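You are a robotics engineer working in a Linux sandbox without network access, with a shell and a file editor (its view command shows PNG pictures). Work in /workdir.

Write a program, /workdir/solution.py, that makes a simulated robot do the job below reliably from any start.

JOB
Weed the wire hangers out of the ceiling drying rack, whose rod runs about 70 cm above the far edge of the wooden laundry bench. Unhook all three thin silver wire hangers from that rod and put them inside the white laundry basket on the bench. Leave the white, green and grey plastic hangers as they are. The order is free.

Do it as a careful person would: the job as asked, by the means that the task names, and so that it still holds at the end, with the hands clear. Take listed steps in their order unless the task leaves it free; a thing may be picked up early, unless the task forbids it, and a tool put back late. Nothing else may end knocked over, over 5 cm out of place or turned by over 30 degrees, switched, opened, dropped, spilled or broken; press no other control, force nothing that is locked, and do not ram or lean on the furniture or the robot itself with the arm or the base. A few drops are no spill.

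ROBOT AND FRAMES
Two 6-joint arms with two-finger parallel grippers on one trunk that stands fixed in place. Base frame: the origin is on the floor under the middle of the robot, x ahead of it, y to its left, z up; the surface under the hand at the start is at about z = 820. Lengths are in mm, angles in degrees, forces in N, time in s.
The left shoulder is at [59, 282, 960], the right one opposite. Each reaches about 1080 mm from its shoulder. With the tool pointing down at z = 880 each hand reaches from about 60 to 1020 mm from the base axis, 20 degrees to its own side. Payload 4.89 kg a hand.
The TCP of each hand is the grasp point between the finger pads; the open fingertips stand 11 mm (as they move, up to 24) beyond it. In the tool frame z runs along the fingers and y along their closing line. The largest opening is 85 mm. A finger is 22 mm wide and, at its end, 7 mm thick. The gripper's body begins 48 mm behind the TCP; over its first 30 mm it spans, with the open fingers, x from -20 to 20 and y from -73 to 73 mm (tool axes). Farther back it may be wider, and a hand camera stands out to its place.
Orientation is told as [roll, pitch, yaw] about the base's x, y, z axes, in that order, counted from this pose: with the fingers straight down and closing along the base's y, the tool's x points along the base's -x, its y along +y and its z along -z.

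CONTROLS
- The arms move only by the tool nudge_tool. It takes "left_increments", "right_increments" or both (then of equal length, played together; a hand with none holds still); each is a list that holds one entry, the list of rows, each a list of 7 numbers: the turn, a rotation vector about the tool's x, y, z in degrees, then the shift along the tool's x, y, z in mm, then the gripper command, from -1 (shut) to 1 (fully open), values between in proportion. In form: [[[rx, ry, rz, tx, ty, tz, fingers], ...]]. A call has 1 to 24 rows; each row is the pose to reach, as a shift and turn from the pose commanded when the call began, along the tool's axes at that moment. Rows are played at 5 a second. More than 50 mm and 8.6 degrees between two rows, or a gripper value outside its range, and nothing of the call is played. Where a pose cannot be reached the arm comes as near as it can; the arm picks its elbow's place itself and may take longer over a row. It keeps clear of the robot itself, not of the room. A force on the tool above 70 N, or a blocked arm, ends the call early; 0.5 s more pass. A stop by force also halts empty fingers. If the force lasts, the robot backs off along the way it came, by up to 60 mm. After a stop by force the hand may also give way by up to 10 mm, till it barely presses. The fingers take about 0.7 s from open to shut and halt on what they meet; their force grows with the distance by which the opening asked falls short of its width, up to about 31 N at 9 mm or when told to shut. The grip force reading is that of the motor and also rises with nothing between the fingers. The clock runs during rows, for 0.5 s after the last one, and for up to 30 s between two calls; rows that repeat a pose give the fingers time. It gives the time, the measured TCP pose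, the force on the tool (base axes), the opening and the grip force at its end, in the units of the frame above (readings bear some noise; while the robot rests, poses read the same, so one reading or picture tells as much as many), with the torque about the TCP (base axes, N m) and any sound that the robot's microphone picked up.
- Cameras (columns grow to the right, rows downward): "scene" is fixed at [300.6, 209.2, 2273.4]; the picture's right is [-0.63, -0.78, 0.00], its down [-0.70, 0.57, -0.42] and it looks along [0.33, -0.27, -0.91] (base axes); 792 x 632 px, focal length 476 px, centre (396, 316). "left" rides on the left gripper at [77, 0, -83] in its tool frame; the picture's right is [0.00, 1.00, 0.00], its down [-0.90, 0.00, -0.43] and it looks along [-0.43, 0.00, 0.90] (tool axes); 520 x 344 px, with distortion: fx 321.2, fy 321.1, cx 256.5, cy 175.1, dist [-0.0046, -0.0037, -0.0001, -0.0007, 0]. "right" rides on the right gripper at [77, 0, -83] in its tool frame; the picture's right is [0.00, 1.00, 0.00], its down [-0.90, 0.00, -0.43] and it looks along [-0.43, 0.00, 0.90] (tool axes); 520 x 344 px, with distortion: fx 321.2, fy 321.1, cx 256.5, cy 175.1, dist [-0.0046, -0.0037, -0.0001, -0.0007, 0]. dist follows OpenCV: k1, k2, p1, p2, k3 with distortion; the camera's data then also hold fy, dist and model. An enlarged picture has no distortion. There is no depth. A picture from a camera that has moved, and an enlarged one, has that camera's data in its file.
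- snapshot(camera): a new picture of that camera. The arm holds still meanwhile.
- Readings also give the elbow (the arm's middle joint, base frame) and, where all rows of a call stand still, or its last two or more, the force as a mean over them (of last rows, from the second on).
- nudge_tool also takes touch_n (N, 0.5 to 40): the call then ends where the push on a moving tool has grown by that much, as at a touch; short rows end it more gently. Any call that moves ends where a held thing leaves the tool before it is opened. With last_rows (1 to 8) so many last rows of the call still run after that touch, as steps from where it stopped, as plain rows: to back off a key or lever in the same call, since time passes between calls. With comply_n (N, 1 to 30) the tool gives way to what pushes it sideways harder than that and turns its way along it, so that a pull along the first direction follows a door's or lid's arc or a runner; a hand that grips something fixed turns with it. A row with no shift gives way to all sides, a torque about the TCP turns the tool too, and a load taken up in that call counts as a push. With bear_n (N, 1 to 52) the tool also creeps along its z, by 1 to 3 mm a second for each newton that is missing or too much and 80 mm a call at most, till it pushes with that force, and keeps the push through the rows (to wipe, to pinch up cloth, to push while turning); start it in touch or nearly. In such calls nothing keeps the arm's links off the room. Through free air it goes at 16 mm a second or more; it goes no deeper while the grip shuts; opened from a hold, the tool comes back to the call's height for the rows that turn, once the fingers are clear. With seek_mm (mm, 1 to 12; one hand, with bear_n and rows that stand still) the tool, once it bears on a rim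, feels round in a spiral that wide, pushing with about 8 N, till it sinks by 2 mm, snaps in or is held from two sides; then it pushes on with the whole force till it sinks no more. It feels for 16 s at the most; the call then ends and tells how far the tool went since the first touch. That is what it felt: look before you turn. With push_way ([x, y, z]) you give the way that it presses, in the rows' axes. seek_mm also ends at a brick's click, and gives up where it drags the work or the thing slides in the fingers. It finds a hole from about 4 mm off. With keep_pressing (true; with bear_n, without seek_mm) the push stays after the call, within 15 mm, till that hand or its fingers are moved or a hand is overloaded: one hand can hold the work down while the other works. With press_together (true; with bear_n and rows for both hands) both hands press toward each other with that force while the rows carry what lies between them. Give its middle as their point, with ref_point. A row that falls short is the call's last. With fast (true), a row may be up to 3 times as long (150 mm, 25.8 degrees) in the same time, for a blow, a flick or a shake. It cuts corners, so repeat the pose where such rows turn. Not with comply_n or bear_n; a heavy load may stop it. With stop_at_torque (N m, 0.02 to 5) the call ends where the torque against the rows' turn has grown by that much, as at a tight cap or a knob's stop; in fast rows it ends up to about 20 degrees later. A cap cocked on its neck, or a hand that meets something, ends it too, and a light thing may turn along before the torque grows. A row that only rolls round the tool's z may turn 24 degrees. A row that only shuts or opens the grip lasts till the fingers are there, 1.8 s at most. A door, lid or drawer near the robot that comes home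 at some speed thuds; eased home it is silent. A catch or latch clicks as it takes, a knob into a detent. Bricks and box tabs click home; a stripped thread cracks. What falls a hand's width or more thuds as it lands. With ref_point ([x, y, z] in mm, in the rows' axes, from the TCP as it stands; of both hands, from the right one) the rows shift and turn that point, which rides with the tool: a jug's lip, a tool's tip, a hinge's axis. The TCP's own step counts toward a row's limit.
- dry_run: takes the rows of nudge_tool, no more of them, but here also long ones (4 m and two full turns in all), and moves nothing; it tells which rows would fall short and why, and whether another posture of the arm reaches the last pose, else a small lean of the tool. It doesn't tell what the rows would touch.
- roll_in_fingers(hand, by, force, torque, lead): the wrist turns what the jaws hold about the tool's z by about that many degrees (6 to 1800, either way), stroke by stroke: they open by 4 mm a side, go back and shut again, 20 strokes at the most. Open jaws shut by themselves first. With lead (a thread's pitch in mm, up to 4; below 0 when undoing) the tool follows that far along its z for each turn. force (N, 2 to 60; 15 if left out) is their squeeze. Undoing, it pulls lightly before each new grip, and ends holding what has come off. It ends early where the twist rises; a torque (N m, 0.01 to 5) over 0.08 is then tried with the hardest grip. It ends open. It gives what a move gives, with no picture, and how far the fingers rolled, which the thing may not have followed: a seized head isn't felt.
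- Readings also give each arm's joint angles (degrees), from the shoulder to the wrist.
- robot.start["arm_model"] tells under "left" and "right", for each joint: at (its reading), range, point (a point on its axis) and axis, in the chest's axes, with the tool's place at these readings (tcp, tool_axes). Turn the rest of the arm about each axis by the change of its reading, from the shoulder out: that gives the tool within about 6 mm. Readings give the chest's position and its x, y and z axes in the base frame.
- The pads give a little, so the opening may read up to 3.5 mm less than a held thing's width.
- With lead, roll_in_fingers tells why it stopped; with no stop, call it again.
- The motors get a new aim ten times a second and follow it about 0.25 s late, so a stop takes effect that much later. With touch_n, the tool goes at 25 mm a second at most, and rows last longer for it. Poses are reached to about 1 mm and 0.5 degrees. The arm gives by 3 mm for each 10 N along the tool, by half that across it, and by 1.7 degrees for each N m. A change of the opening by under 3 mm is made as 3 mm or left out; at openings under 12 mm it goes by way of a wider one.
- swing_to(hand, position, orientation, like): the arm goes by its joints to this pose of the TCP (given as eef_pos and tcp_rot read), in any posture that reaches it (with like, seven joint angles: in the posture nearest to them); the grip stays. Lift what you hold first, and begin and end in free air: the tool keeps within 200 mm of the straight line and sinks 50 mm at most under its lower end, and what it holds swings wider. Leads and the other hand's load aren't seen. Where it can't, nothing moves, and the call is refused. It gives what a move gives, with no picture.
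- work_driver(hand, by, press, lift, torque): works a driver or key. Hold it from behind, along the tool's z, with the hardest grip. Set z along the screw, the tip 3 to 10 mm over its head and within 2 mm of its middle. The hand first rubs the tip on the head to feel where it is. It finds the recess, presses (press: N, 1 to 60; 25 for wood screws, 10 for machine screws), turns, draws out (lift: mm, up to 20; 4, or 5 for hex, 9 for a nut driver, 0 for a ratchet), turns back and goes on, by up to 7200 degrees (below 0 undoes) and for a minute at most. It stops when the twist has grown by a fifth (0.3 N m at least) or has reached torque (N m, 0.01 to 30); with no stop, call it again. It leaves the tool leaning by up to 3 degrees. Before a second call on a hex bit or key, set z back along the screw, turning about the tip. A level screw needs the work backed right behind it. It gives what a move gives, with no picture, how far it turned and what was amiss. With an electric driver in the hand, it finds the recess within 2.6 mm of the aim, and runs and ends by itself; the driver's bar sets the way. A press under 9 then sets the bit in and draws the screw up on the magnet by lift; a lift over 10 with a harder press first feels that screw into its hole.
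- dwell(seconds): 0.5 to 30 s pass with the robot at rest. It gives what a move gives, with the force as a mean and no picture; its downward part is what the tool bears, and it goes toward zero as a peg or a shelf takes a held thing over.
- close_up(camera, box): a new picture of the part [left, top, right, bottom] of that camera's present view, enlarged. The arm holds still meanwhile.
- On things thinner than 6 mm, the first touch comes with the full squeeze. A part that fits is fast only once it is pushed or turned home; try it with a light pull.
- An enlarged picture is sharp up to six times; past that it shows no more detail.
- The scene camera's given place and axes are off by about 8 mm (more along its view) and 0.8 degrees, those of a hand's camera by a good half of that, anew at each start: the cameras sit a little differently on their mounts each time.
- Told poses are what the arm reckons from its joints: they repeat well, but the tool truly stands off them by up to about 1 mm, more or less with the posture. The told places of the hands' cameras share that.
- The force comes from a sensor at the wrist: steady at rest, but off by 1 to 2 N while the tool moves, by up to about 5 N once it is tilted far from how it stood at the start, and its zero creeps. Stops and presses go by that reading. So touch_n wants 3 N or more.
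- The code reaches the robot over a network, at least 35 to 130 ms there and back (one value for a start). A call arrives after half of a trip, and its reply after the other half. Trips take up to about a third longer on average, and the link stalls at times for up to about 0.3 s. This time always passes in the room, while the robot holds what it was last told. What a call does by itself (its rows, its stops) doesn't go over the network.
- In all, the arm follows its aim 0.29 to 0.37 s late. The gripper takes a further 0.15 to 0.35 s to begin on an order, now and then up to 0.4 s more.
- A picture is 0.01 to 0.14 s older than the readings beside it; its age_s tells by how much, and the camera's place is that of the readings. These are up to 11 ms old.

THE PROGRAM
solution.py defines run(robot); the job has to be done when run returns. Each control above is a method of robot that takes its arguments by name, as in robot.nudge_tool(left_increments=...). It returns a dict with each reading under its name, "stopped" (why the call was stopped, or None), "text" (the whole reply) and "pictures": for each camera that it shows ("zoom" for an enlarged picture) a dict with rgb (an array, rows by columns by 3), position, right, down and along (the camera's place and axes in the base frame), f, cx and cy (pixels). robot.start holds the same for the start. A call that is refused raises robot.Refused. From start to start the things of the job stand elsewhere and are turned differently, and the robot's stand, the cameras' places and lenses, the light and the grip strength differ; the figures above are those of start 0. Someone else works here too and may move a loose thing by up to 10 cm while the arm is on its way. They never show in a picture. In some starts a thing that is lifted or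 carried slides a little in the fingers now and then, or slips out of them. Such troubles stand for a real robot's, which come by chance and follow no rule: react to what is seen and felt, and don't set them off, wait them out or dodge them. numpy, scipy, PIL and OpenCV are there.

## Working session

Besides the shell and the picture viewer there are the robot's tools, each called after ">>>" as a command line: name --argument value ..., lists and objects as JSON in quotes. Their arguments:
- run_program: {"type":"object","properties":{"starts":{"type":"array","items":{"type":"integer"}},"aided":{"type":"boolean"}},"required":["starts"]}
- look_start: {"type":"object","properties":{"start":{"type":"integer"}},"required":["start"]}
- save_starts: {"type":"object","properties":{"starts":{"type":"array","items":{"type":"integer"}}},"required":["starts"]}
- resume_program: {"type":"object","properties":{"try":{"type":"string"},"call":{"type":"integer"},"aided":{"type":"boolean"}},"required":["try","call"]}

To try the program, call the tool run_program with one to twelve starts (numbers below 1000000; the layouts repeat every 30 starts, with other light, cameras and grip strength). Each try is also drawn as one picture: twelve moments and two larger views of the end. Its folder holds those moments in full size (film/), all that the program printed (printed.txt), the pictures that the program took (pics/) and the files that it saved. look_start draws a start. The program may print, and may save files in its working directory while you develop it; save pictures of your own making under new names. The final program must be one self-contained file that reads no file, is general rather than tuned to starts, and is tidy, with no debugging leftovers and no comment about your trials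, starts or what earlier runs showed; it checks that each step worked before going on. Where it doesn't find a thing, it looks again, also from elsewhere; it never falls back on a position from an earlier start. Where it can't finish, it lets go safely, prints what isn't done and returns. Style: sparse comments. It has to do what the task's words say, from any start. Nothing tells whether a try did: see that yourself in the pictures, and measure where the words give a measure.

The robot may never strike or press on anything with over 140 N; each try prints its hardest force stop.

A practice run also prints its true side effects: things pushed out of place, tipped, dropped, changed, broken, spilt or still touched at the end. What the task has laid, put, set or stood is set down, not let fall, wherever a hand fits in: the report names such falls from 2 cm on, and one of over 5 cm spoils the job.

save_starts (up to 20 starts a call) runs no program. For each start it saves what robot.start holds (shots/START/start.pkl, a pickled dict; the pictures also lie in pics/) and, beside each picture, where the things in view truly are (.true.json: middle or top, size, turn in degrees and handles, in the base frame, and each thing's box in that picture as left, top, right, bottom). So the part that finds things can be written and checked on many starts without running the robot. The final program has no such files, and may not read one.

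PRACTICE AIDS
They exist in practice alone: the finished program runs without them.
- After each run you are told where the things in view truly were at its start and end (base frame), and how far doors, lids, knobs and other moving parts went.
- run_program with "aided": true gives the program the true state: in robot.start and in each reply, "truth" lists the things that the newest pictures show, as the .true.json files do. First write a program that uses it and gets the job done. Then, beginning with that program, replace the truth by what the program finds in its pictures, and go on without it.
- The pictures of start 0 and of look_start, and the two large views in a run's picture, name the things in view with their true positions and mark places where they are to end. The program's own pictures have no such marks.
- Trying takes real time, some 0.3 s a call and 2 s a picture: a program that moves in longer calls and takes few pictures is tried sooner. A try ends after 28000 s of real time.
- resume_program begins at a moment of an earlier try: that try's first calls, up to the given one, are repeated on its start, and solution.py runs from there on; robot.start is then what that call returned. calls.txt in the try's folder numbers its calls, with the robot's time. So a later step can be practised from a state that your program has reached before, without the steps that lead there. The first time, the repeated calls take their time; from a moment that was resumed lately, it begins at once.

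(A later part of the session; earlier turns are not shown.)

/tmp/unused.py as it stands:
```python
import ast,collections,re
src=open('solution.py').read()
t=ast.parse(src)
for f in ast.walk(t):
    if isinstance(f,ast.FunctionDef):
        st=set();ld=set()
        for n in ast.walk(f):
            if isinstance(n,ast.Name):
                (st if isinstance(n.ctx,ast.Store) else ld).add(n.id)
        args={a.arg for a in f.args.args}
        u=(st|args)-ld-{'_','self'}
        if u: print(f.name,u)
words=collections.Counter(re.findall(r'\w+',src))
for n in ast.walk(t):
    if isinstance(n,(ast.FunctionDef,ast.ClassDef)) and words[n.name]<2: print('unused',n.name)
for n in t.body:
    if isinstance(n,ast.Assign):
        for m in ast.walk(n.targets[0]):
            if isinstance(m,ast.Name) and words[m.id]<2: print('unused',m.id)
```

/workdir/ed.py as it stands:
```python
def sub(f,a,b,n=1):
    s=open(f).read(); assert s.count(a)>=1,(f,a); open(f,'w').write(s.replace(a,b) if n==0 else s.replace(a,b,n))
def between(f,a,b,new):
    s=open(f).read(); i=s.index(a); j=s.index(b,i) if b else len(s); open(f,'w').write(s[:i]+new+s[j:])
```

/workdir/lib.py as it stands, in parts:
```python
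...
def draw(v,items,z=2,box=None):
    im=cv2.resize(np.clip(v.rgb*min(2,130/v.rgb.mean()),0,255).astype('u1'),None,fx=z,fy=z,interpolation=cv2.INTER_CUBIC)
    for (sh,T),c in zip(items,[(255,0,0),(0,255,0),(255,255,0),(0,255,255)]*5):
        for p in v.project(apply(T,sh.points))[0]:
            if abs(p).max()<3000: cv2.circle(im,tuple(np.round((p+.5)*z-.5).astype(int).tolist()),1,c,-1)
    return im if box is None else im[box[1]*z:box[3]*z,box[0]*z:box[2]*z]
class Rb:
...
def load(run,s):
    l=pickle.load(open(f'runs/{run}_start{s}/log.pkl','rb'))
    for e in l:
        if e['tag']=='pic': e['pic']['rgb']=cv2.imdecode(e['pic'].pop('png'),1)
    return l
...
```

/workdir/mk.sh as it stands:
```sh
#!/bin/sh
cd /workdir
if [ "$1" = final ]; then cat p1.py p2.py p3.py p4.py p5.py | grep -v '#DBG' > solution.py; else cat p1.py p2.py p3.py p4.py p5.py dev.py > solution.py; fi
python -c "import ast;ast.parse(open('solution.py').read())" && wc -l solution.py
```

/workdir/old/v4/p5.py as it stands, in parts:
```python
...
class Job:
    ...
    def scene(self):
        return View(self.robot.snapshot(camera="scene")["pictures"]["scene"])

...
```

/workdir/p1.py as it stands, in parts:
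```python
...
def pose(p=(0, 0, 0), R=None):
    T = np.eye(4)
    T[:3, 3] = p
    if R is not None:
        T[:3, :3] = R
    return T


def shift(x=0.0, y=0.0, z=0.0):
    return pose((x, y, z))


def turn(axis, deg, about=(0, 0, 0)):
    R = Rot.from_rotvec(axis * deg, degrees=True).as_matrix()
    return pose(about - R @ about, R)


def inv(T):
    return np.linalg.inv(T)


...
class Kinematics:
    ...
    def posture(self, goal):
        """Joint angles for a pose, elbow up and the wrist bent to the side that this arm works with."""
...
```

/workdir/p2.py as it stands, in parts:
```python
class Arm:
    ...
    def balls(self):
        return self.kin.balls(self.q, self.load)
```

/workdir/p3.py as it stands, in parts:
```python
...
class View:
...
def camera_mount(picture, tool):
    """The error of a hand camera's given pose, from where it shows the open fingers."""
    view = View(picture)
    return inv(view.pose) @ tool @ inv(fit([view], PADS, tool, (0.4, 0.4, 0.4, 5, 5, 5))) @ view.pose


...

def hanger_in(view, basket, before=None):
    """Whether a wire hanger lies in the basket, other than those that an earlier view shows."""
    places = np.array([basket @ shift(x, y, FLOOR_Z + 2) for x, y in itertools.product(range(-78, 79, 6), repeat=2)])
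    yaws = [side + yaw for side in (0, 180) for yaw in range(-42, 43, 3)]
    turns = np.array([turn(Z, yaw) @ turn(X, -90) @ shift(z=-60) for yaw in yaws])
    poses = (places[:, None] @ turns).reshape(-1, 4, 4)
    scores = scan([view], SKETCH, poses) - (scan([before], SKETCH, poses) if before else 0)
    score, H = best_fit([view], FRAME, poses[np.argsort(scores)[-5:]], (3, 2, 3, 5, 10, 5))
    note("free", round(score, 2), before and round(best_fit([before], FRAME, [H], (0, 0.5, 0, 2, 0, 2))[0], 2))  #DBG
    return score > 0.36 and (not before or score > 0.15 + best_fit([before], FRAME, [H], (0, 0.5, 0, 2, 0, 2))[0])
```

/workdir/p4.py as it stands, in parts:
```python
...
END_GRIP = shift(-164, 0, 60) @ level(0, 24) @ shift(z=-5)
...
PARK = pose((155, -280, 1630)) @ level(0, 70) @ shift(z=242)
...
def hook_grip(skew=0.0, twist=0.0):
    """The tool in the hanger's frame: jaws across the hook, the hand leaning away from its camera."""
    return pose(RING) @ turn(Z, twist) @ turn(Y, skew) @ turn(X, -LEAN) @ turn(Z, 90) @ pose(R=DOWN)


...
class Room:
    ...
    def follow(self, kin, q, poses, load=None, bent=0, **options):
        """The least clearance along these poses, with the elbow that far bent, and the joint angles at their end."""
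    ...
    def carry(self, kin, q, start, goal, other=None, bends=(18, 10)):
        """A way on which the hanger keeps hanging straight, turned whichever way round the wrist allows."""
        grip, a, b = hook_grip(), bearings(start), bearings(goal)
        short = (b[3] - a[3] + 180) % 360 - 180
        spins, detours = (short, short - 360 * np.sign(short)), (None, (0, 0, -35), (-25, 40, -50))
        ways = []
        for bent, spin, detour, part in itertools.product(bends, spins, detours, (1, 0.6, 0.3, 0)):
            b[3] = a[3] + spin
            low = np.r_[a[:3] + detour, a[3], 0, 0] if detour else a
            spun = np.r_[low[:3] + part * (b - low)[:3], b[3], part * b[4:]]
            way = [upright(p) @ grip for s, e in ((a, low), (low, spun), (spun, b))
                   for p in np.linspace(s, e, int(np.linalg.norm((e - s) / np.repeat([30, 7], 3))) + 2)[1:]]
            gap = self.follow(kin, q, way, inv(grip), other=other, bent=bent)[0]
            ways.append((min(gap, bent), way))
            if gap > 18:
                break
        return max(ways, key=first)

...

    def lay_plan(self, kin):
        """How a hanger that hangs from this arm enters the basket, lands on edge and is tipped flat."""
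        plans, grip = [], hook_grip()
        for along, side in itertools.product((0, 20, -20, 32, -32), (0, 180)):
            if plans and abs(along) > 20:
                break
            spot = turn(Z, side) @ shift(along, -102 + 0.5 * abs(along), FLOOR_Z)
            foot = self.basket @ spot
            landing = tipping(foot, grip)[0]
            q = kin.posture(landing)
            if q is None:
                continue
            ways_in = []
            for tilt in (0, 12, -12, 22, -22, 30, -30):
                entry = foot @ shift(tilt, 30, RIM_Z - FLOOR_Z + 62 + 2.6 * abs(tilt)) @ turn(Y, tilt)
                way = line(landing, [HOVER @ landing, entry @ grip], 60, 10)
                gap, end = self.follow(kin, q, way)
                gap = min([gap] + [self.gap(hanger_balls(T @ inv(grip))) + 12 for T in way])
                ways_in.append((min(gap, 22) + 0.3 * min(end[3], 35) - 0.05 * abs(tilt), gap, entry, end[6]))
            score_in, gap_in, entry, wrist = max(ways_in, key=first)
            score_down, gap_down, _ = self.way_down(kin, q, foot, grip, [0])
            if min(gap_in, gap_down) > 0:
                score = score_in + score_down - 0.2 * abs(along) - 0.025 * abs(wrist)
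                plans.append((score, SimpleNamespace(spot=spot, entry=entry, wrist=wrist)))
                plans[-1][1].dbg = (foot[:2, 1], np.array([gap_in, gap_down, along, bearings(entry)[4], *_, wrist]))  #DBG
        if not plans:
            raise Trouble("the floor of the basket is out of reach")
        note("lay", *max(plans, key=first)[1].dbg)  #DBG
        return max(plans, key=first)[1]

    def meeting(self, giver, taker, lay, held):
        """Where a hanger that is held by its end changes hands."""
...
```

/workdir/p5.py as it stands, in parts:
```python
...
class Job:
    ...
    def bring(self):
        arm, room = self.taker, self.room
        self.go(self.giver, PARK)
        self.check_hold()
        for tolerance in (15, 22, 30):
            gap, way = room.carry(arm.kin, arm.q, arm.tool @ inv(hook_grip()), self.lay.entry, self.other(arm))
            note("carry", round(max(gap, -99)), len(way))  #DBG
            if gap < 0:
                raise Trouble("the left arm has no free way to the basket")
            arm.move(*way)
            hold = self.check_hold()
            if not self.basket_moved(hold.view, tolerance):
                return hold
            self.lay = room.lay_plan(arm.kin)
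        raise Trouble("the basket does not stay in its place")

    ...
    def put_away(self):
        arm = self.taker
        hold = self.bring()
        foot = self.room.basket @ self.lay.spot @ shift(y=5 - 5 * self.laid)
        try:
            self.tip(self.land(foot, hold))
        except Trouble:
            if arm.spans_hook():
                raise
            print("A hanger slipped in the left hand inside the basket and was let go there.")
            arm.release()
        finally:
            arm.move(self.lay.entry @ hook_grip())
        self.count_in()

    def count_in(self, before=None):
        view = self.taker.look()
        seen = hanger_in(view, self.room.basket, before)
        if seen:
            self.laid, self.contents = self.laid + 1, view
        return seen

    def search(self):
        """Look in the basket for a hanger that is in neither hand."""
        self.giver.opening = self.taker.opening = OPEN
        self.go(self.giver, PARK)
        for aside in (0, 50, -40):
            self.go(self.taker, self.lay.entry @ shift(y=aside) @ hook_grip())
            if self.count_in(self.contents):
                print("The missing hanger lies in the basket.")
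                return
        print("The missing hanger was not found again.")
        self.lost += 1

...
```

```bash
cd /workdir && python - <<'EOF'
from ed import *
sub('p4.py','def lay_plan(self, kin):','def lay_plan(self, kin, begun=None):')
sub('p4.py','''                score = score_in + score_down - 0.2 * abs(along) - 0.025 * abs(wrist)
                plans.append((score, SimpleNamespace(spot=spot, entry=entry, wrist=wrist)))''','''                score = score_in + score_down - 0.2 * abs(along) - 0.025 * abs(wrist) + 30 * (side == begun)
                plans.append((score, SimpleNamespace(side=side, spot=spot, entry=entry, wrist=wrist)))''')
sub('p4.py','(None, (0, 0, -35), (-25, 40, -50))','(None, (0, 0, -35), (-25, 40, -50), (0, 180, 0))')
sub('p5.py','self.lay = room.lay_plan(arm.kin)','self.lay = room.lay_plan(arm.kin, self.lay.side)')
EOF
cat > v10.py <<'EOF'
from lib import *
import lib,sys,json,glob
lib.note=lambda *a,**k:None
rng=np.random.default_rng(int(sys.argv[1]))
N=int(sys.argv[2])
for s in map(int,sys.argv[3:]):
    st=pickle.load(open(f'shots/{s}/start.pkl','rb'))
    tr=json.load(open(glob.glob(f'shots/{s}/pics/*scene.true.json')[0]))['things']
    b=[x for x in tr if 'laundry' in x['name']][0]; B=shift(*b['centre'][:2])@turn(Z,b['yaw'])
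    L=Kinematics(st,'left');R=Kinematics(st,'right'); park=R.balls(R.posture(PARK)); out=[]
    room=Room(); room.rod=np.array([939,1501.]); room.basket=B
    lay=room.lay_plan(L); M=room.meeting(R,L,lay,END_GRIP)
    q=L.posture(M@hook_grip()); gap,way=room.carry(L,q,M,lay.entry,park); q=room.follow(L,q,way)[1]
    for n in range(N):
        a=rng.uniform(0,6.3); r=rng.uniform(20,100); d=r*np.cos(a),r*np.sin(a)
        room.basket=shift(*d)@B@turn(Z,rng.uniform(-10,10))
        try: l2=room.lay_plan(L,lay.side)
        except Trouble: out.append(f'LAY{np.round(d)}'); continue
        gap,way=room.carry(L,q,lay.entry,l2.entry,park)
        out.append((f'{gap:.0f}' if gap>=0 else f'CARRY{gap:.0f}{np.round(d)}')+'f'*(l2.side!=lay.side))
    print(s,B[:2,3],' '.join(out),flush=True)
EOF
(OMP_NUM_THREADS=1 timeout 570 python v10.py 3 8 0 1 2 3 4 5 6 7 8 9 10 11 12 13 14 > /tmp/a.txt 2>&1 & OMP_NUM_THREADS=1 timeout 570 python v10.py 4 8 15 16 17 18 19 20 21 22 23 24 25 26 27 28 29 > /tmp/b.txt 2>&1; wait; cat /tmp/a.txt /tmp/b.txt)
```

```text
0 [530. -51.] 10 18 18 10 18 10 18 10
1 [ 357. -420.] LAY[ 53. -41.] LAY[  4. -22.] 18 LAY[ 33. -15.] 18 18 LAY[-34. -78.] LAY[  6. -90.]
2 [ 357. -157.] 18 18 18 18 18 18 18 18
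3 [ 380. -149.] 18 18 18 18 18 18 18 18
4 [ 358. -160.] 18 18 18 18 18 18 18 18
5 [ 356. -250.] 18 18 18 18 18 18 18 18
6 [ 380. -164.] 18 18 18 18 18 18 18 18
7 [ 352. -135.] 18 18 18 18 18 18 18 18
8 [ 380. -213.] 18 18 18 18 18 18 18 18
9 [380. -89.] 18 18 18 18 18 18 18 18
10 [ 344. -250.] 18 18 18 18 18 18 18 18
11 [ 407. -162.] 18 18 18 18 18 18 18 10f
12 [374. 107.] 18 18 18 18 18 18 18 18
13 [ 380. -176.] 18 18 18 18 18 18 18 18
14 [ 380. -201.] 18 18 18 18 18 18 18 18
15 [ 336. -110.] 18 18 18 18 18 18 18 18
16 [ 380. -195.] 18 18 18 18 18 18 18 18
17 [ 407. -154.] 18 18 18 18 18 18 18 18
18 [ 352. -234.] 18 18 18 18 18 18 18 18
19 [ 342. -250.] 18 18 18 18 18 18 18 18
20 [ 380. -205.] 18 18 18 18 18 18 18 18
21 [ 380. -145.] 18 18 18 18 18 18 18 18
22 [ 380. -122.] 18 18 18 18 18 18 18 18
23 [ 362. -127.] 18 18 18 18 18 18 18 18
24 [ 337. -250.] 18 18 18 18 18 18 18 18
25 [ 380. -111.] 18 18 18 18 18 18 18 18
26 [ 380. -204.] 18 18 18 18 18 18 18 18
27 [ 380. -182.] 18 18 18 18 18 18 18 18
28 [ 380. -182.] 18 18 18 18 18 18 18 18
29 [ 380. -182.] 18 18 18 18 18 18 18 18
```

```bash
cd /workdir && ./mk.sh final && python /tmp/unused.py; awk 'length>120{print FILENAME": "FNR}' solution.py; grep -n "note(\|truth\|LAST\|open(\|dbg\|pickle" solution.py; python -m pyflakes solution.py 2>/dev/null; mkdir -p old/v9 && cp p?.py old/v9/ && cp solution.py old/final_v9.py; grep -n "#" solution.py
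```

```text
1014 solution.py
24:# ---------------------------------------------------------------- geometry
116:# A hanger's frame: origin in the middle of its bar, x along the bar, z toward the hook.
139:# ---------------------------------------------------------------- arms
274:# ---------------------------------------------------------------- seeing
498:# ---------------------------------------------------------------- planning
721:# ---------------------------------------------------------------- the job
921:        if abs(hold.twist) < 7 and not -2 < hold.skew * self.hook < 7:  # squaring adds to a twist
```

>>> run_program --starts '[240,241,247,218,219,220,221,222,223,224,225,226]'

```text
start 240: the program ran to its end; ended at 403 s after 177 calls; force stops 0; side effects: none; picture: runs/061_start240/film.png
truly, at the start (base frame, mm): wire hanger middle [940.0, -297.0, 1409.0], turned 4.0 degrees; laundry basket middle [530.0, -51.0, 955.0], turned -12.0 degrees; wire hanger middle [940.0, -210.0, 1409.0], turned 163.0 degrees; wire hanger middle [940.0, -141.0, 1409.0], turned -17.0 degrees; plastic hanger middle [940.0, 289.0, 1410.0], turned -175.0 degrees
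truly, at the end (base frame, mm): wire hanger middle [524.0, -73.0, 826.0], turned 168.0 degrees; laundry basket middle [530.0, -51.0, 955.0], turned -12.0 degrees; wire hanger middle [524.0, -71.0, 830.0], turned -12.0 degrees; wire hanger middle [526.0, -63.0, 834.0], turned 167.0 degrees; plastic hanger middle [940.0, 21.0, 1405.0], turned 167.0 degrees; plastic hanger middle [940.0, 43.0, 1410.0], turned -12.0 degrees; plastic hanger middle [940.0, 0.0, 1410.0], turned -15.0 degrees; plastic hanger middle [940.0, -21.0, 1410.0], turned -16.0 degrees; plastic hanger middle [940.0, 102.0, 1410.0], turned -1.0 degrees
truly, parts that move: right rack extension slides from -190 (shut) to 120 (open) mm: 0 at the start, 0 to 0 on the way, 0 at the end; sock clip turns from 0 (shut) to 30 (open) degrees: -0 at the start, -0 to -0 on the way, -0 at the end; sock clip turns from 0 (shut) to 30 (open) degrees: -0 at the start, -0 to -0 on the way, -0 at the end; sock clip turns from 0 (shut) to 30 (open) degrees: -0 at the start, -0 to -0 on the way, -0 at the end; peg jaw turns from 0 (shut) to 16 (open) degrees: -0 at the start, -0 to -0 on the way, -0 at the end; peg jaw turns from 0 (shut) to 16 (open) degrees: -0 at the start, -0 to -0 on the way, -0 at the end; peg jaw turns from 0 (shut) to 16 (open) degrees: -0 at the start, -0 to -0 on the way, -0 at the end; peg jaw turns from 0 (shut) to 16 (open) degrees: -0 at the start, -0 to -0 on the way, -0 at the end
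Done: all 3 wire hangers lie in the basket.

start 241: the program ran to its end; ended at 389 s after 177 calls; force stops 0; side effects: none; picture: runs/061_start241/film.png
truly, at the start (base frame, mm): wire hanger middle [940.0, -397.0, 1409.0], turned 4.0 degrees; laundry basket middle [357.0, -420.0, 955.0], turned 89.0 degrees; wire hanger middle [940.0, -311.0, 1409.0], turned 163.0 degrees; wire hanger middle [940.0, -241.0, 1409.0], turned -17.0 degrees; plastic hanger middle [592.0, 415.0, 823.0], turned -90.0 degrees; plastic hanger middle [940.0, 289.0, 1410.0], turned 3.0 degrees; sponge middle [300.0, 300.0, 836.0]
truly, at the end (base frame, mm): wire hanger middle [349.0, -390.0, 826.0], turned 88.0 degrees; laundry basket middle [365.0, -409.0, 955.0], turned 88.0 degrees; wire hanger middle [341.0, -397.0, 830.0], turned -85.0 degrees; wire hanger middle [341.0, -390.0, 834.0], turned 90.0 degrees
truly, parts that move: right rack extension slides from -190 (shut) to 120 (open) mm: 0 at the start, 0 to 0 on the way, 0 at the end; peg jaw turns from 0 (shut) to 16 (open) degrees: -0 at the start, -0 to -0 on the way, -0 at the end; peg jaw turns from 0 (shut) to 16 (open) degrees: -0 at the start, -0 to -0 on the way, -0 at the end; peg jaw turns from 0 (shut) to 16 (open) degrees: -0 at the start, -0 to -0 on the way, -0 at the end; peg jaw turns from 0 (shut) to 16 (open) degrees: -0 at the start, -0 to -0 on the way, -0 at the end; peg jaw turns from 0 (shut) to 16 (open) degrees: -0 at the start, -0 to -0 on the way, -0 at the end; peg jaw turns from 0 (shut) to 16 (open) degrees: -0 at the start, -0 to -0 on the way, -0 at the end; peg jaw turns from 0 (shut) to 16 (open) degrees: -0 at the start, -0 to -0 on the way, -0 at the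 end
Done: all 3 wire hangers lie in the basket.

start 247: the program ran to its end; ended at 373 s after 171 calls; force stops 0; side effects: none; picture: runs/061_start247/film.png
truly, at the start (base frame, mm): wire hanger middle [940.0, -397.0, 1409.0], turned 4.0 degrees; laundry basket middle [352.0, -135.0, 955.0], turned 83.0 degrees; wire hanger middle [940.0, -310.0, 1409.0], turned 163.0 degrees; wire hanger middle [940.0, -241.0, 1409.0], turned -17.0 degrees; plastic hanger middle [592.0, 415.0, 823.0], turned -90.0 degrees; plastic hanger middle [940.0, 289.0, 1410.0], turned 3.0 degrees; sponge middle [300.0, 300.0, 836.0]
truly, at the end (base frame, mm): wire hanger middle [379.0, -145.0, 826.0], turned -91.0 degrees; laundry basket middle [356.0, -135.0, 955.0], turned 84.0 degrees; wire hanger middle [374.0, -136.0, 830.0], turned 85.0 degrees; wire hanger middle [365.0, -135.0, 834.0], turned -96.0 degrees
truly, parts that move: right rack extension slides from -190 (shut) to 120 (open) mm: 0 at the start, 0 to 0 on the way, 0 at the end; peg jaw turns from 0 (shut) to 16 (open) degrees: -0 at the start, -0 to -0 on the way, -0 at the end; peg jaw turns from 0 (shut) to 16 (open) degrees: -0 at the start, -0 to -0 on the way, -0 at the end; peg jaw turns from 0 (shut) to 16 (open) degrees: -0 at the start, -0 to -0 on the way, -0 at the end; peg jaw turns from 0 (shut) to 16 (open) degrees: -0 at the start, -0 to -0 on the way, -0 at the end; peg jaw turns from 0 (shut) to 16 (open) degrees: -0 at the start, -0 to -0 on the way, -0 at the end; peg jaw turns from 0 (shut) to 16 (open) degrees: -0 at the start, -0 to -0 on the way, -0 at the end; drying rack slides from 0 (shut) to 850 (open) mm: -0 at the start, -0 to -0 on the way,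 -0 at the end
Done: all 3 wire hangers lie in the basket.

start 218: the program ran to its end; ended at 384 s after 177 calls; force stops 0; side effects: none; picture: runs/061_start218/film.png
truly, at the start (base frame, mm): wire hanger middle [940.0, -297.0, 1409.0], turned 4.0 degrees; laundry basket middle [380.0, -213.0, 955.0], turned -90.0 degrees; wire hanger middle [940.0, -210.0, 1409.0], turned 163.0 degrees; wire hanger middle [940.0, -141.0, 1409.0], turned -17.0 degrees; plastic hanger middle [940.0, 289.0, 1410.0], turned -175.0 degrees
truly, at the end (base frame, mm): wire hanger middle [356.0, -207.0, 826.0], turned 91.0 degrees; laundry basket middle [380.0, -213.0, 955.0], turned -90.0 degrees; wire hanger middle [359.0, -220.0, 830.0], turned -91.0 degrees; wire hanger middle [370.0, -215.0, 834.0], turned 88.0 degrees
truly, parts that move: right rack extension slides from -190 (shut) to 120 (open) mm: 0 at the start, 0 to 0 on the way, 0 at the end; peg jaw turns from 0 (shut) to 16 (open) degrees: -0 at the start, -0 to -0 on the way, -0 at the end; peg jaw turns from 0 (shut) to 16 (open) degrees: -0 at the start, -0 to -0 on the way, -0 at the end; peg jaw turns from 0 (shut) to 16 (open) degrees: -0 at the start, -0 to -0 on the way, -0 at the end; peg jaw turns from 0 (shut) to 16 (open) degrees: -0 at the start, -0 to -0 on the way, -0 at the end; peg jaw turns from 0 (shut) to 16 (open) degrees: -0 at the start, -0 to -0 on the way, -0 at the end; peg jaw turns from 0 (shut) to 16 (open) degrees: -0 at the start, -0 to -0 on the way, -0 at the end; peg jaw turns from 0 (shut) to 16 (open) degrees: -0 at the start, -0 to -0 on the way, -0 at the end
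Done: all 3 wire hangers lie in the basket.

start 219: the program ran to its end; ended at 347 s after 170 calls; force stops 0; side effects: none; picture: runs/061_start219/film.png
truly, at the start (base frame, mm): wire hanger middle [940.0, -197.0, 1409.0], turned 4.0 degrees; laundry basket middle [380.0, -89.0, 955.0], turned -90.0 degrees; wire hanger middle [940.0, -110.0, 1409.0], turned 163.0 degrees; wire hanger middle [940.0, -41.0, 1409.0], turned -17.0 degrees; clothes peg middle [692.0, -290.0, 825.0], turned -70.0 degrees; peg jaw middle [700.0, -292.0, 825.0], turned to -0.0 degrees (shut 0.0, open 16.0)
truly, at the end (base frame, mm): wire hanger middle [401.0, -94.0, 826.0], turned -88.0 degrees; laundry basket middle [380.0, -89.0, 955.0], turned -90.0 degrees; wire hanger middle [402.0, -91.0, 830.0], turned 92.0 degrees; wire hanger middle [390.0, -89.0, 834.0], turned -88.0 degrees
truly, parts that move: peg jaw turns from 0 (shut) to 16 (open) degrees: -0 at the start, -0 to -0 on the way, -0 at the end; right rack extension slides from -190 (shut) to 120 (open) mm: 0 at the start, 0 to 0 on the way, 0 at the end; sock clip turns from 0 (shut) to 30 (open) degrees: -0 at the start, -0 to -0 on the way, -0 at the end; sock clip turns from 0 (shut) to 30 (open) degrees: -0 at the start, -0 to -0 on the way, -0 at the end; sock clip turns from 0 (shut) to 30 (open) degrees: -0 at the start, -0 to -0 on the way, -0 at the end; peg jaw turns from 0 (shut) to 16 (open) degrees: -0 at the start, -0 to -0 on the way, -0 at the end; peg jaw turns from 0 (shut) to 16 (open) degrees: -0 at the start, -0 to -0 on the way, -0 at the end; peg jaw turns from 0 (shut) to 16 (open) degrees: -0 at the start, -0 to -0 on the way, -0 at the end
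Done: all 3 wire hangers lie in the basket.

start 220: the program ran to its end; ended at 401 s after 179 calls; force stops 0; side effects: none; picture: runs/061_start220/film.png
truly, at the start (base frame, mm): wire hanger middle [940.0, -297.0, 1409.0], turned 4.0 degrees; laundry basket middle [344.0, -250.0, 955.0], turned -90.0 degrees; wire hanger middle [940.0, -211.0, 1409.0], turned 163.0 degrees; wire hanger middle [940.0, -141.0, 1409.0], turned -17.0 degrees; plastic hanger middle [940.0, 289.0, 1410.0], turned -176.0 degrees
truly, at the end (base frame, mm): wire hanger middle [318.0, -254.0, 826.0], turned 88.0 degrees; laundry basket middle [344.0, -250.0, 955.0], turned -90.0 degrees; wire hanger middle [320.0, -260.0, 830.0], turned -92.0 degrees; wire hanger middle [333.0, -257.0, 834.0], turned 88.0 degrees
truly, parts that move: right rack extension slides from -190 (shut) to 120 (open) mm: 0 at the start, 0 to 0 on the way, 0 at the end; peg jaw turns from 0 (shut) to 16 (open) degrees: -0 at the start, -0 to -0 on the way, -0 at the end; peg jaw turns from 0 (shut) to 16 (open) degrees: -0 at the start, -0 to -0 on the way, -0 at the end; peg jaw turns from 0 (shut) to 16 (open) degrees: -0 at the start, -0 to -0 on the way, -0 at the end; peg jaw turns from 0 (shut) to 16 (open) degrees: -0 at the start, -0 to -0 on the way, -0 at the end; peg jaw turns from 0 (shut) to 16 (open) degrees: -0 at the start, -0 to -0 on the way, -0 at the end; peg jaw turns from 0 (shut) to 16 (open) degrees: -0 at the start, -0 to -0 on the way, -0 at the end; peg jaw turns from 0 (shut) to 16 (open) degrees: -0 at the start, -0 to -0 on the way, -0 at the end
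Done: all 3 wire hangers lie in the basket.

start 221: the program ran to its end; ended at 354 s after 173 calls; force stops 0; side effects: none; picture: runs/061_start221/film.png
truly, at the start (base frame, mm): wire hanger middle [940.0, -397.0, 1409.0], turned 4.0 degrees; laundry basket middle [407.0, -162.0, 955.0], turned 74.0 degrees; wire hanger middle [940.0, -311.0, 1409.0], turned 163.0 degrees; wire hanger middle [940.0, -241.0, 1409.0], turned -17.0 degrees; plastic hanger middle [592.0, 415.0, 823.0], turned -90.0 degrees; plastic hanger middle [940.0, 289.0, 1410.0], turned 3.0 degrees; sponge middle [300.0, 300.0, 836.0]
truly, at the end (base frame, mm): wire hanger middle [426.0, -170.0, 826.0], turned -107.0 degrees; laundry basket middle [407.0, -162.0, 955.0], turned 74.0 degrees; wire hanger middle [424.0, -163.0, 830.0], turned 73.0 degrees; wire hanger middle [413.0, -165.0, 834.0], turned -107.0 degrees
truly, parts that move: right rack extension slides from -190 (shut) to 120 (open) mm: 0 at the start, 0 to 0 on the way, 0 at the end; peg jaw turns from 0 (shut) to 16 (open) degrees: -0 at the start, -0 to -0 on the way, -0 at the end; peg jaw turns from 0 (shut) to 16 (open) degrees: -0 at the start, -0 to -0 on the way, -0 at the end; peg jaw turns from 0 (shut) to 16 (open) degrees: -0 at the start, -0 to -0 on the way, -0 at the end; peg jaw turns from 0 (shut) to 16 (open) degrees: -0 at the start, -0 to -0 on the way, -0 at the end; peg jaw turns from 0 (shut) to 16 (open) degrees: -0 at the start, -0 to -0 on the way, -0 at the end; peg jaw turns from 0 (shut) to 16 (open) degrees: -0 at the start, -0 to -0 on the way, -0 at the end; drying rack slides from 0 (shut) to 850 (open) mm: -0 at the start, -0 to -0 on the way, -0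 at the end
Done: all 3 wire hangers lie in the basket.

start 222: the program ran to its end; ended at 377 s after 175 calls; force stops 0; side effects: none; picture: runs/061_start222/film.png
truly, at the start (base frame, mm): wire hanger middle [940.0, -197.0, 1409.0], turned 4.0 degrees; laundry basket middle [374.0, 107.0, 955.0], turned -91.0 degrees; wire hanger middle [940.0, -110.0, 1409.0], turned 163.0 degrees; wire hanger middle [940.0, -41.0, 1409.0], turned -17.0 degrees; clothes peg middle [609.0, -227.0, 825.0], turned -15.0 degrees; peg jaw middle [615.0, -221.0, 825.0], turned to -0.0 degrees (shut 0.0, open 16.0)
truly, at the end (base frame, mm): wire hanger middle [389.0, 104.0, 826.0], turned -93.0 degrees; laundry basket middle [374.0, 107.0, 955.0], turned -91.0 degrees; wire hanger middle [388.0, 98.0, 830.0], turned 95.0 degrees; wire hanger middle [385.0, 109.0, 834.0], turned -91.0 degrees
truly, parts that move: peg jaw turns from 0 (shut) to 16 (open) degrees: -0 at the start, -0 to -0 on the way, -0 at the end; right rack extension slides from -190 (shut) to 120 (open) mm: 0 at the start, 0 to 0 on the way, 0 at the end; sock clip turns from 0 (shut) to 30 (open) degrees: -0 at the start, -0 to -0 on the way, -0 at the end; sock clip turns from 0 (shut) to 30 (open) degrees: -0 at the start, -0 to -0 on the way, -0 at the end; sock clip turns from 0 (shut) to 30 (open) degrees: -0 at the start, -0 to -0 on the way, -0 at the end; peg jaw turns from 0 (shut) to 16 (open) degrees: -0 at the start, -0 to -0 on the way, -0 at the end; peg jaw turns from 0 (shut) to 16 (open) degrees: -0 at the start, -0 to -0 on the way, -0 at the end; peg jaw turns from 0 (shut) to 16 (open) degrees: -0 at the start, -0 to -0 on the way, -0 at the end
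Done: all 3 wire hangers lie in the basket.

start 223: the program ran to its end; ended at 383 s after 177 calls; force stops 0; side effects: none; picture: runs/061_start223/film.png
truly, at the start (base frame, mm): wire hanger middle [940.0, -297.0, 1409.0], turned 4.0 degrees; laundry basket middle [380.0, -176.0, 955.0], turned -90.0 degrees; wire hanger middle [940.0, -210.0, 1409.0], turned 163.0 degrees; wire hanger middle [940.0, -141.0, 1409.0], turned -17.0 degrees; peg jaw middle [615.0, -418.0, 825.0], turned to -0.0 degrees (shut 0.0, open 16.0); clothes peg middle [609.0, -424.0, 825.0], turned -15.0 degrees; plastic hanger middle [940.0, 289.0, 1410.0], turned -175.0 degrees
truly, at the end (base frame, mm): wire hanger middle [357.0, -172.0, 826.0], turned 91.0 degrees; laundry basket middle [380.0, -176.0, 955.0], turned -90.0 degrees; wire hanger middle [359.0, -175.0, 830.0], turned -90.0 degrees; wire hanger middle [370.0, -176.0, 834.0], turned 90.0 degrees
truly, parts that move: peg jaw turns from 0 (shut) to 16 (open) degrees: -0 at the start, -0 to -0 on the way, -0 at the end; right rack extension slides from -190 (shut) to 120 (open) mm: 0 at the start, 0 to 0 on the way, 0 at the end; peg jaw turns from 0 (shut) to 16 (open) degrees: -0 at the start, -0 to -0 on the way, -0 at the end; peg jaw turns from 0 (shut) to 16 (open) degrees: -0 at the start, -0 to -0 on the way, -0 at the end; drying rack slides from 0 (shut) to 850 (open) mm: -0 at the start, -0 to -0 on the way, -0 at the end
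Done: all 3 wire hangers lie in the basket.

start 224: the program ran to its end; ended at 390 s after 177 calls; force stops 0; side effects: none; picture: runs/061_start224/film.png
truly, at the start (base frame, mm): wire hanger middle [940.0, -397.0, 1409.0], turned 4.0 degrees; laundry basket middle [380.0, -201.0, 955.0], turned -90.0 degrees; wire hanger middle [940.0, -311.0, 1409.0], turned 163.0 degrees; wire hanger middle [940.0, -241.0, 1409.0], turned -17.0 degrees; plastic hanger middle [592.0, 415.0, 823.0], turned -90.0 degrees; plastic hanger middle [940.0, 289.0, 1410.0], turned 3.0 degrees; sponge middle [300.0, 300.0, 836.0]
truly, at the end (base frame, mm): wire hanger middle [356.0, -202.0, 826.0], turned 89.0 degrees; laundry basket middle [380.0, -201.0, 955.0], turned -90.0 degrees; wire hanger middle [361.0, -207.0, 830.0], turned -92.0 degrees; wire hanger middle [371.0, -206.0, 834.0], turned 88.0 degrees
truly, parts that move: right rack extension slides from -190 (shut) to 120 (open) mm: 0 at the start, 0 to 0 on the way, 0 at the end; peg jaw turns from 0 (shut) to 16 (open) degrees: -0 at the start, -0 to -0 on the way, -0 at the end; peg jaw turns from 0 (shut) to 16 (open) degrees: -0 at the start, -0 to -0 on the way, -0 at the end; peg jaw turns from 0 (shut) to 16 (open) degrees: -0 at the start, -0 to -0 on the way, -0 at the end; peg jaw turns from 0 (shut) to 16 (open) degrees: -0 at the start, -0 to -0 on the way, -0 at the end; peg jaw turns from 0 (shut) to 16 (open) degrees: -0 at the start, -0 to -0 on the way, -0 at the end; peg jaw turns from 0 (shut) to 16 (open) degrees: -0 at the start, -0 to -0 on the way, -0 at the end; peg jaw turns from 0 (shut) to 16 (open) degrees: -0 at the start, -0 to -0 on the way, -0 at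 the end
Done: all 3 wire hangers lie in the basket.

start 225: the program ran to its end; ended at 378 s after 175 calls; force stops 0; side effects: none; picture: runs/061_start225/film.png
truly, at the start (base frame, mm): wire hanger middle [940.0, -297.0, 1409.0], turned 4.0 degrees; laundry basket middle [336.0, -110.0, 955.0], turned 92.0 degrees; wire hanger middle [940.0, -210.0, 1409.0], turned 163.0 degrees; wire hanger middle [940.0, -141.0, 1409.0], turned -17.0 degrees; clothes peg middle [692.0, -293.0, 825.0], turned -70.0 degrees; peg jaw middle [700.0, -295.0, 825.0], turned to -0.0 degrees (shut 0.0, open 16.0); peg jaw middle [615.0, -334.0, 825.0], turned to -0.0 degrees (shut 0.0, open 16.0); clothes peg middle [609.0, -340.0, 825.0], turned -15.0 degrees; peg tray middle [810.0, -277.0, 842.0], turned -90.0 degrees; clothes peg middle [803.0, -268.0, 829.0], turned 0.0 degrees; peg jaw middle [808.0, -261.0, 829.0], turned to -0.0 degrees (shut 0.0, open 16.0); peg jaw middle [814.0, -285.0, 829.0], turned to -0.0 degrees (shut 0.0, open 16.0); clothes peg middle [810.0, -292.0, 829.0], turned -2.0 degrees; clothes peg middle [803.0, -221.0, 829.0], turned -2.0 degrees; peg jaw middle [813.0, -332.0, 829.0], turned to -0.0 degrees (shut 0.0, open 16.0); peg jaw middle [818.0, -308.0, 829.0], turned to -0.0 degrees (shut 0.0, open 16.0)
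truly, at the end (base frame, mm): wire hanger middle [363.0, -119.0, 826.0], turned -82.0 degrees; laundry basket middle [336.0, -110.0, 955.0], turned 91.0 degrees; wire hanger middle [350.0, -114.0, 830.0], turned 95.0 degrees; wire hanger middle [344.0, -109.0, 834.0], turned -88.0 degrees
truly, parts that move: peg jaw turns from 0 (shut) to 16 (open) degrees: -0 at the start, -0 to -0 on the way, -0 at the end; peg jaw turns from 0 (shut) to 16 (open) degrees: -0 at the start, -0 to -0 on the way, -0 at the end; peg jaw turns from 0 (shut) to 16 (open) degrees: -0 at the start, -0 to -0 on the way, -0 at the end; peg jaw turns from 0 (shut) to 16 (open) degrees: -0 at the start, -0 to -0 on the way, -0 at the end; peg jaw turns from 0 (shut) to 16 (open) degrees: -0 at the start, -0 to -0 on the way, -0 at the end; peg jaw turns from 0 (shut) to 16 (open) degrees: -0 at the start, -0 to -0 on the way, -0 at the end; right rack extension slides from -190 (shut) to 120 (open) mm: 0 at the start, 0 to 0 on the way, 0 at the end; peg jaw turns from 0 (shut) to 16 (open) degrees: -0 at the start, -0 to -0 on the way, -0 at the end
The missing hanger was not found again.
Not done: of 3 wire hangers, 3 taken off the rod, 2 seen in the basket.

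start 226: the program ran to its end; ended at 400 s after 176 calls; force stops 0; side effects: none; picture: runs/061_start226/film.png
truly, at the start (base frame, mm): wire hanger middle [940.0, -397.0, 1409.0], turned 4.0 degrees; laundry basket middle [380.0, -195.0, 955.0], turned -90.0 degrees; wire hanger middle [940.0, -310.0, 1409.0], turned 163.0 degrees; wire hanger middle [940.0, -241.0, 1409.0], turned -17.0 degrees; plastic hanger middle [592.0, 415.0, 823.0], turned -90.0 degrees; plastic hanger middle [940.0, 289.0, 1410.0], turned 3.0 degrees; sponge middle [300.0, 300.0, 836.0]
truly, at the end (base frame, mm): wire hanger middle [359.0, -197.0, 826.0], turned 89.0 degrees; laundry basket middle [380.0, -195.0, 955.0], turned -90.0 degrees; wire hanger middle [361.0, -196.0, 830.0], turned -92.0 degrees; wire hanger middle [373.0, -202.0, 834.0], turned 85.0 degrees
truly, parts that move: right rack extension slides from -190 (shut) to 120 (open) mm: 0 at the start, 0 to 0 on the way, 0 at the end; sock clip turns from 0 (shut) to 30 (open) degrees: -0 at the start, -0 to -0 on the way, -0 at the end; sock clip turns from 0 (shut) to 30 (open) degrees: -0 at the start, -0 to -0 on the way, -0 at the end; sock clip turns from 0 (shut) to 30 (open) degrees: -0 at the start, -0 to -0 on the way, -0 at the end; peg jaw turns from 0 (shut) to 16 (open) degrees: -0 at the start, -0 to -0 on the way, -0 at the end; peg jaw turns from 0 (shut) to 16 (open) degrees: -0 at the start, -0 to -0 on the way, -0 at the end; peg jaw turns from 0 (shut) to 16 (open) degrees: -0 at the start, -0 to -0 on the way, -0 at the end; peg jaw turns from 0 (shut) to 16 (open) degrees: -0 at the start, -0 to -0 on the way, -0 at the end
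Done: all 3 wire hangers lie in the basket.
```

```bash
cd /workdir && ls runs/061_start225/pics | grep png | tr '\n' ' '; echo; cut -c1-90 runs/061_start225/calls.txt | awk 'NR>50' | grep -n -v "nudge" | head -70; cat runs/061_start225/pics/000_left.json
```

```text
000_left.png 000_right.png 000_scene.png 002_right.png 005_left.png 006_scene.png 013_right.png 016_right.png 018_right.png 022_right.png 037_left.png 039_left.png 041_left.png 044_left.png 052_left.png 055_left.png 059_left.png 080_left.png 084_right.png 086_right.png 088_right.png 092_right.png 103_left.png 105_left.png 107_left.png 109_left.png 116_left.png 119_left.png 122_left.png 141_left.png 145_right.png 147_right.png 149_right.png 153_right.png 165_left.png 167_left.png 169_left.png 171_left.png 178_left.png 180_left.png 183_left.png 202_left.png 205_left.png 207_left.png 210_left.png 
11:61 137.9 s snapshot
14:64 146.7 s snapshot
16:66 148.6 s snapshot
18:68 150.5 s snapshot
21:71 164.6 s snapshot
30:80 189.5 s snapshot
32:82 190.8 s snapshot
34:84 193.8 s snapshot
36:86 195.3 s snapshot
42:92 206.3 s snapshot
44:94 212.3 s snapshot
47:97 221.9 s snapshot
64:114 247.3 s snapshot
67:117 255.9 s snapshot
69:119 257.8 s snapshot
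71:121 259.7 s snapshot
74:124 274.9 s snapshot
84:134 305.1 s snapshot
86:136 306.3 s snapshot
88:138 309.0 s snapshot
90:140 310.6 s snapshot
96:146 321.7 s snapshot
98:148 327.7 s snapshot
101:151 337.6 s snapshot
118:168 362.7 s snapshot
121:171 367.7 s snapshot
123:173 373.0 s snapshot
125:175 378.1 s snapshot
{"position": [437.4, 282.5, 1313.1], "right": [0.0, 1.0, 0.0009], "down": [0.9022, -0.0004, 0.4312], "along": [0.4312, 0.0009, -0.9022], "f": 321.2, "cx": 256.5, "cy": 175.1, "fy": 321.1, "dist": [-0.0046, -0.0037, -0.0001, -0.0007, 0], "model": "radial", "age_s": 0.104}
```

View /workdir/runs/061_start225/film.png

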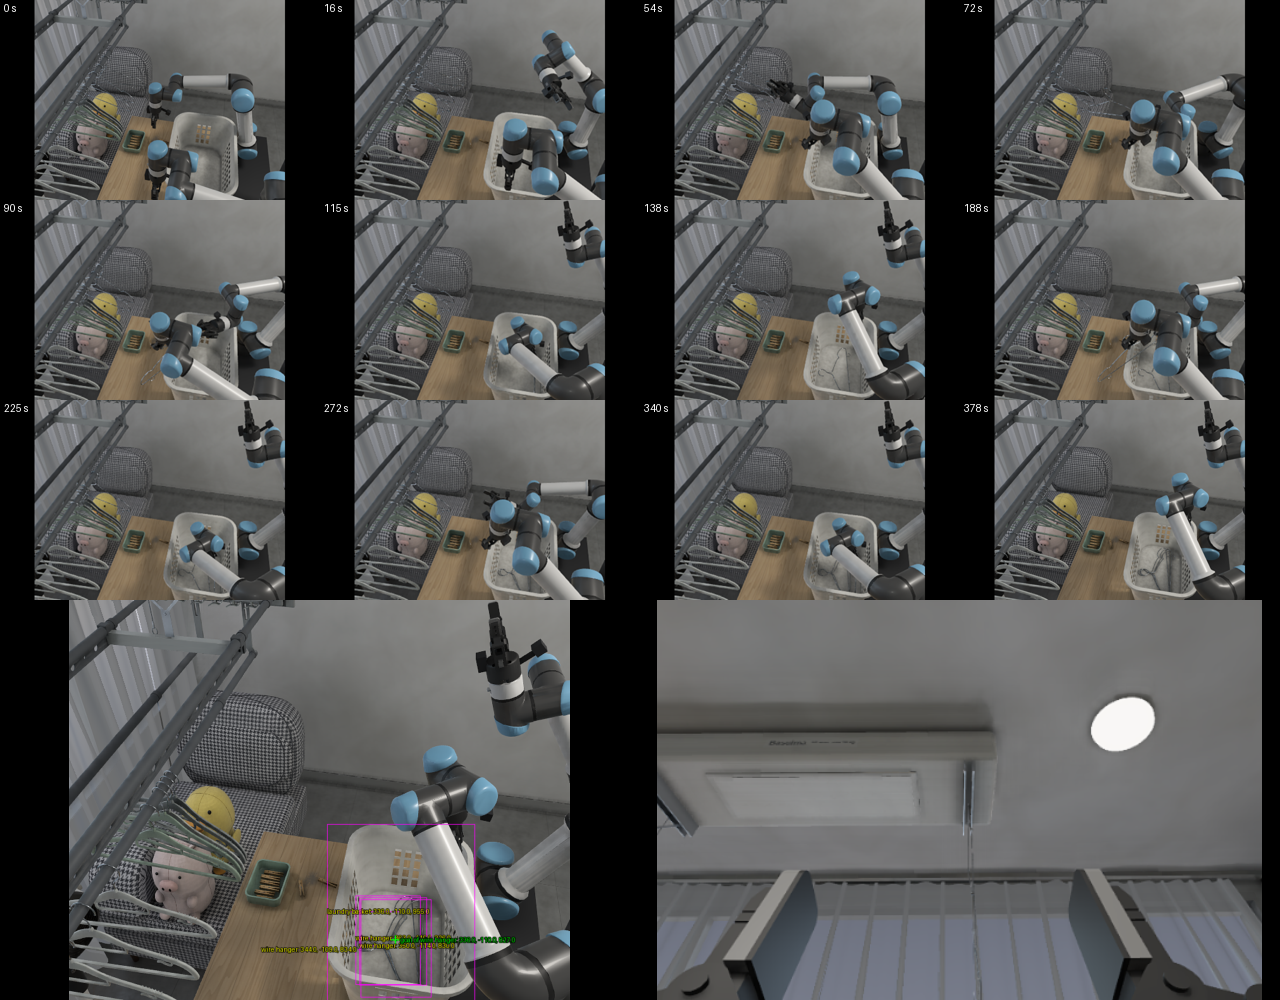

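```bash
cd /workdir && cat > v11.py <<'EOF'
from lib import *
import lib,sys,json
def P(run,n):
    d=json.load(open(f'runs/{run}/pics/{n}_left.json')); d['rgb']=cv2.imread(f'runs/{run}/pics/{n}_left.png')[...,::-1]; return d
run='061_start225'
p0=P(run,'000'); v0=View(p0)
st=pickle.load(open('shots/15/start.pkl','rb')); A=Arm(Rb(st),'left'); rel=inv(View(st['pictures']['left']).pose)@A.tool
m=camera_mount(p0,v0.pose@rel); B=shift(336,-110)@turn(Z,91.5)
V={n:View(P(run,n),m) for n in '080 141 202 205 207 210'.split()}
for n in V: print(n,hanger_in(V[n],B), hanger_in(V[n],B,V['141']) if n>'141' else '')
ims=[draw(V[n],[],1) for n in V]
cv2.imwrite('/tmp/v.png',np.vstack([np.hstack(ims[:3]),np.hstack(ims[3:])])[...,::-1])
EOF
python v11.py
```

```text
    free 0.5 None
080 True 
    free 0.41 None
141 True 
    free 0.35 None
    free 0.28 0.35
202 False False
    free 0.36 None
    free 0.21 0.14
205 True False
    free 0.36 None
    free 0.35 0.29
207 False False
    free 0.35 None
    free 0.28 0.15
210 False False
```

View /tmp/v.png

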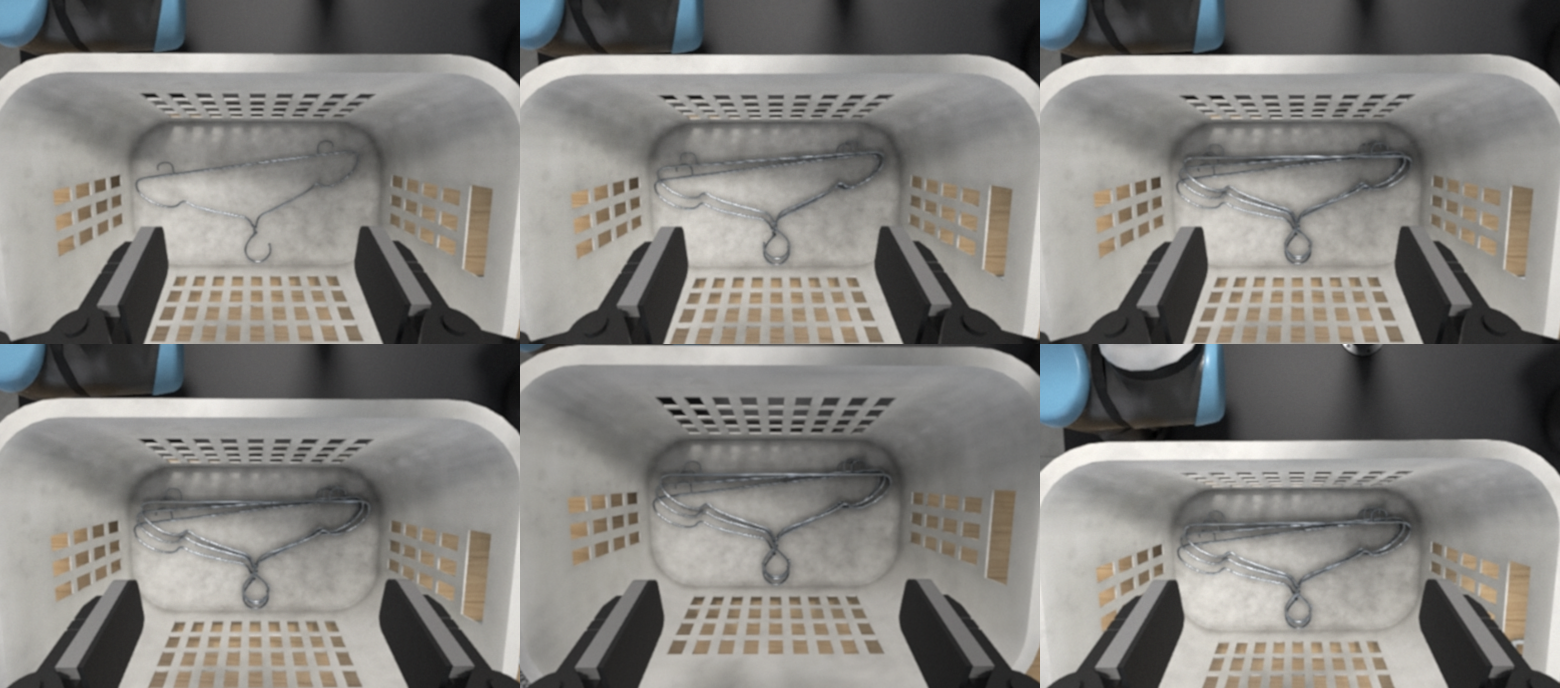

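```bash
cd /workdir && python - <<'EOF'
from ed import *
sub('p3.py','def hanger_in(view, basket, before=None):','def hanger_in(view, basket, least, before=None):')
sub('p3.py','return score > 0.36 and','return score > least and')
sub('p5.py','''        self.count_in()

    def count_in(self, before=None):''','''        self.count_in(0.34 - 0.04 * self.laid)

    def count_in(self, least, before=None):''')
sub('p5.py','hanger_in(view, self.room.basket, before)','hanger_in(view, self.room.basket, least, before)')
sub('p5.py','self.count_in(self.contents)','self.count_in(0.36, self.contents)')
EOF
./mk.sh final; python /tmp/unused.py; awk 'length>120{print FILENAME": "FNR}' solution.py; mkdir -p old/v10 && cp p?.py old/v10/ && cp solution.py old/final_v10.py; ls runs/061_start241/pics | grep png | tr '\n' ' '
```

```text
1014 solution.py
000_left.png 000_right.png 000_scene.png 002_right.png 004_left.png 005_scene.png 012_right.png 015_right.png 017_right.png 021_right.png 036_left.png 038_left.png 040_left.png 043_left.png 051_left.png 057_left.png 061_left.png 081_left.png 086_right.png 088_right.png 090_right.png 094_right.png 105_left.png 107_left.png 109_left.png 111_left.png 118_left.png 123_left.png 128_left.png 147_left.png 152_right.png 154_right.png 156_right.png 160_right.png 171_left.png 173_left.png 175_left.png 177_left.png 184_left.png 189_left.png 192_left.png 210_left.png 
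```

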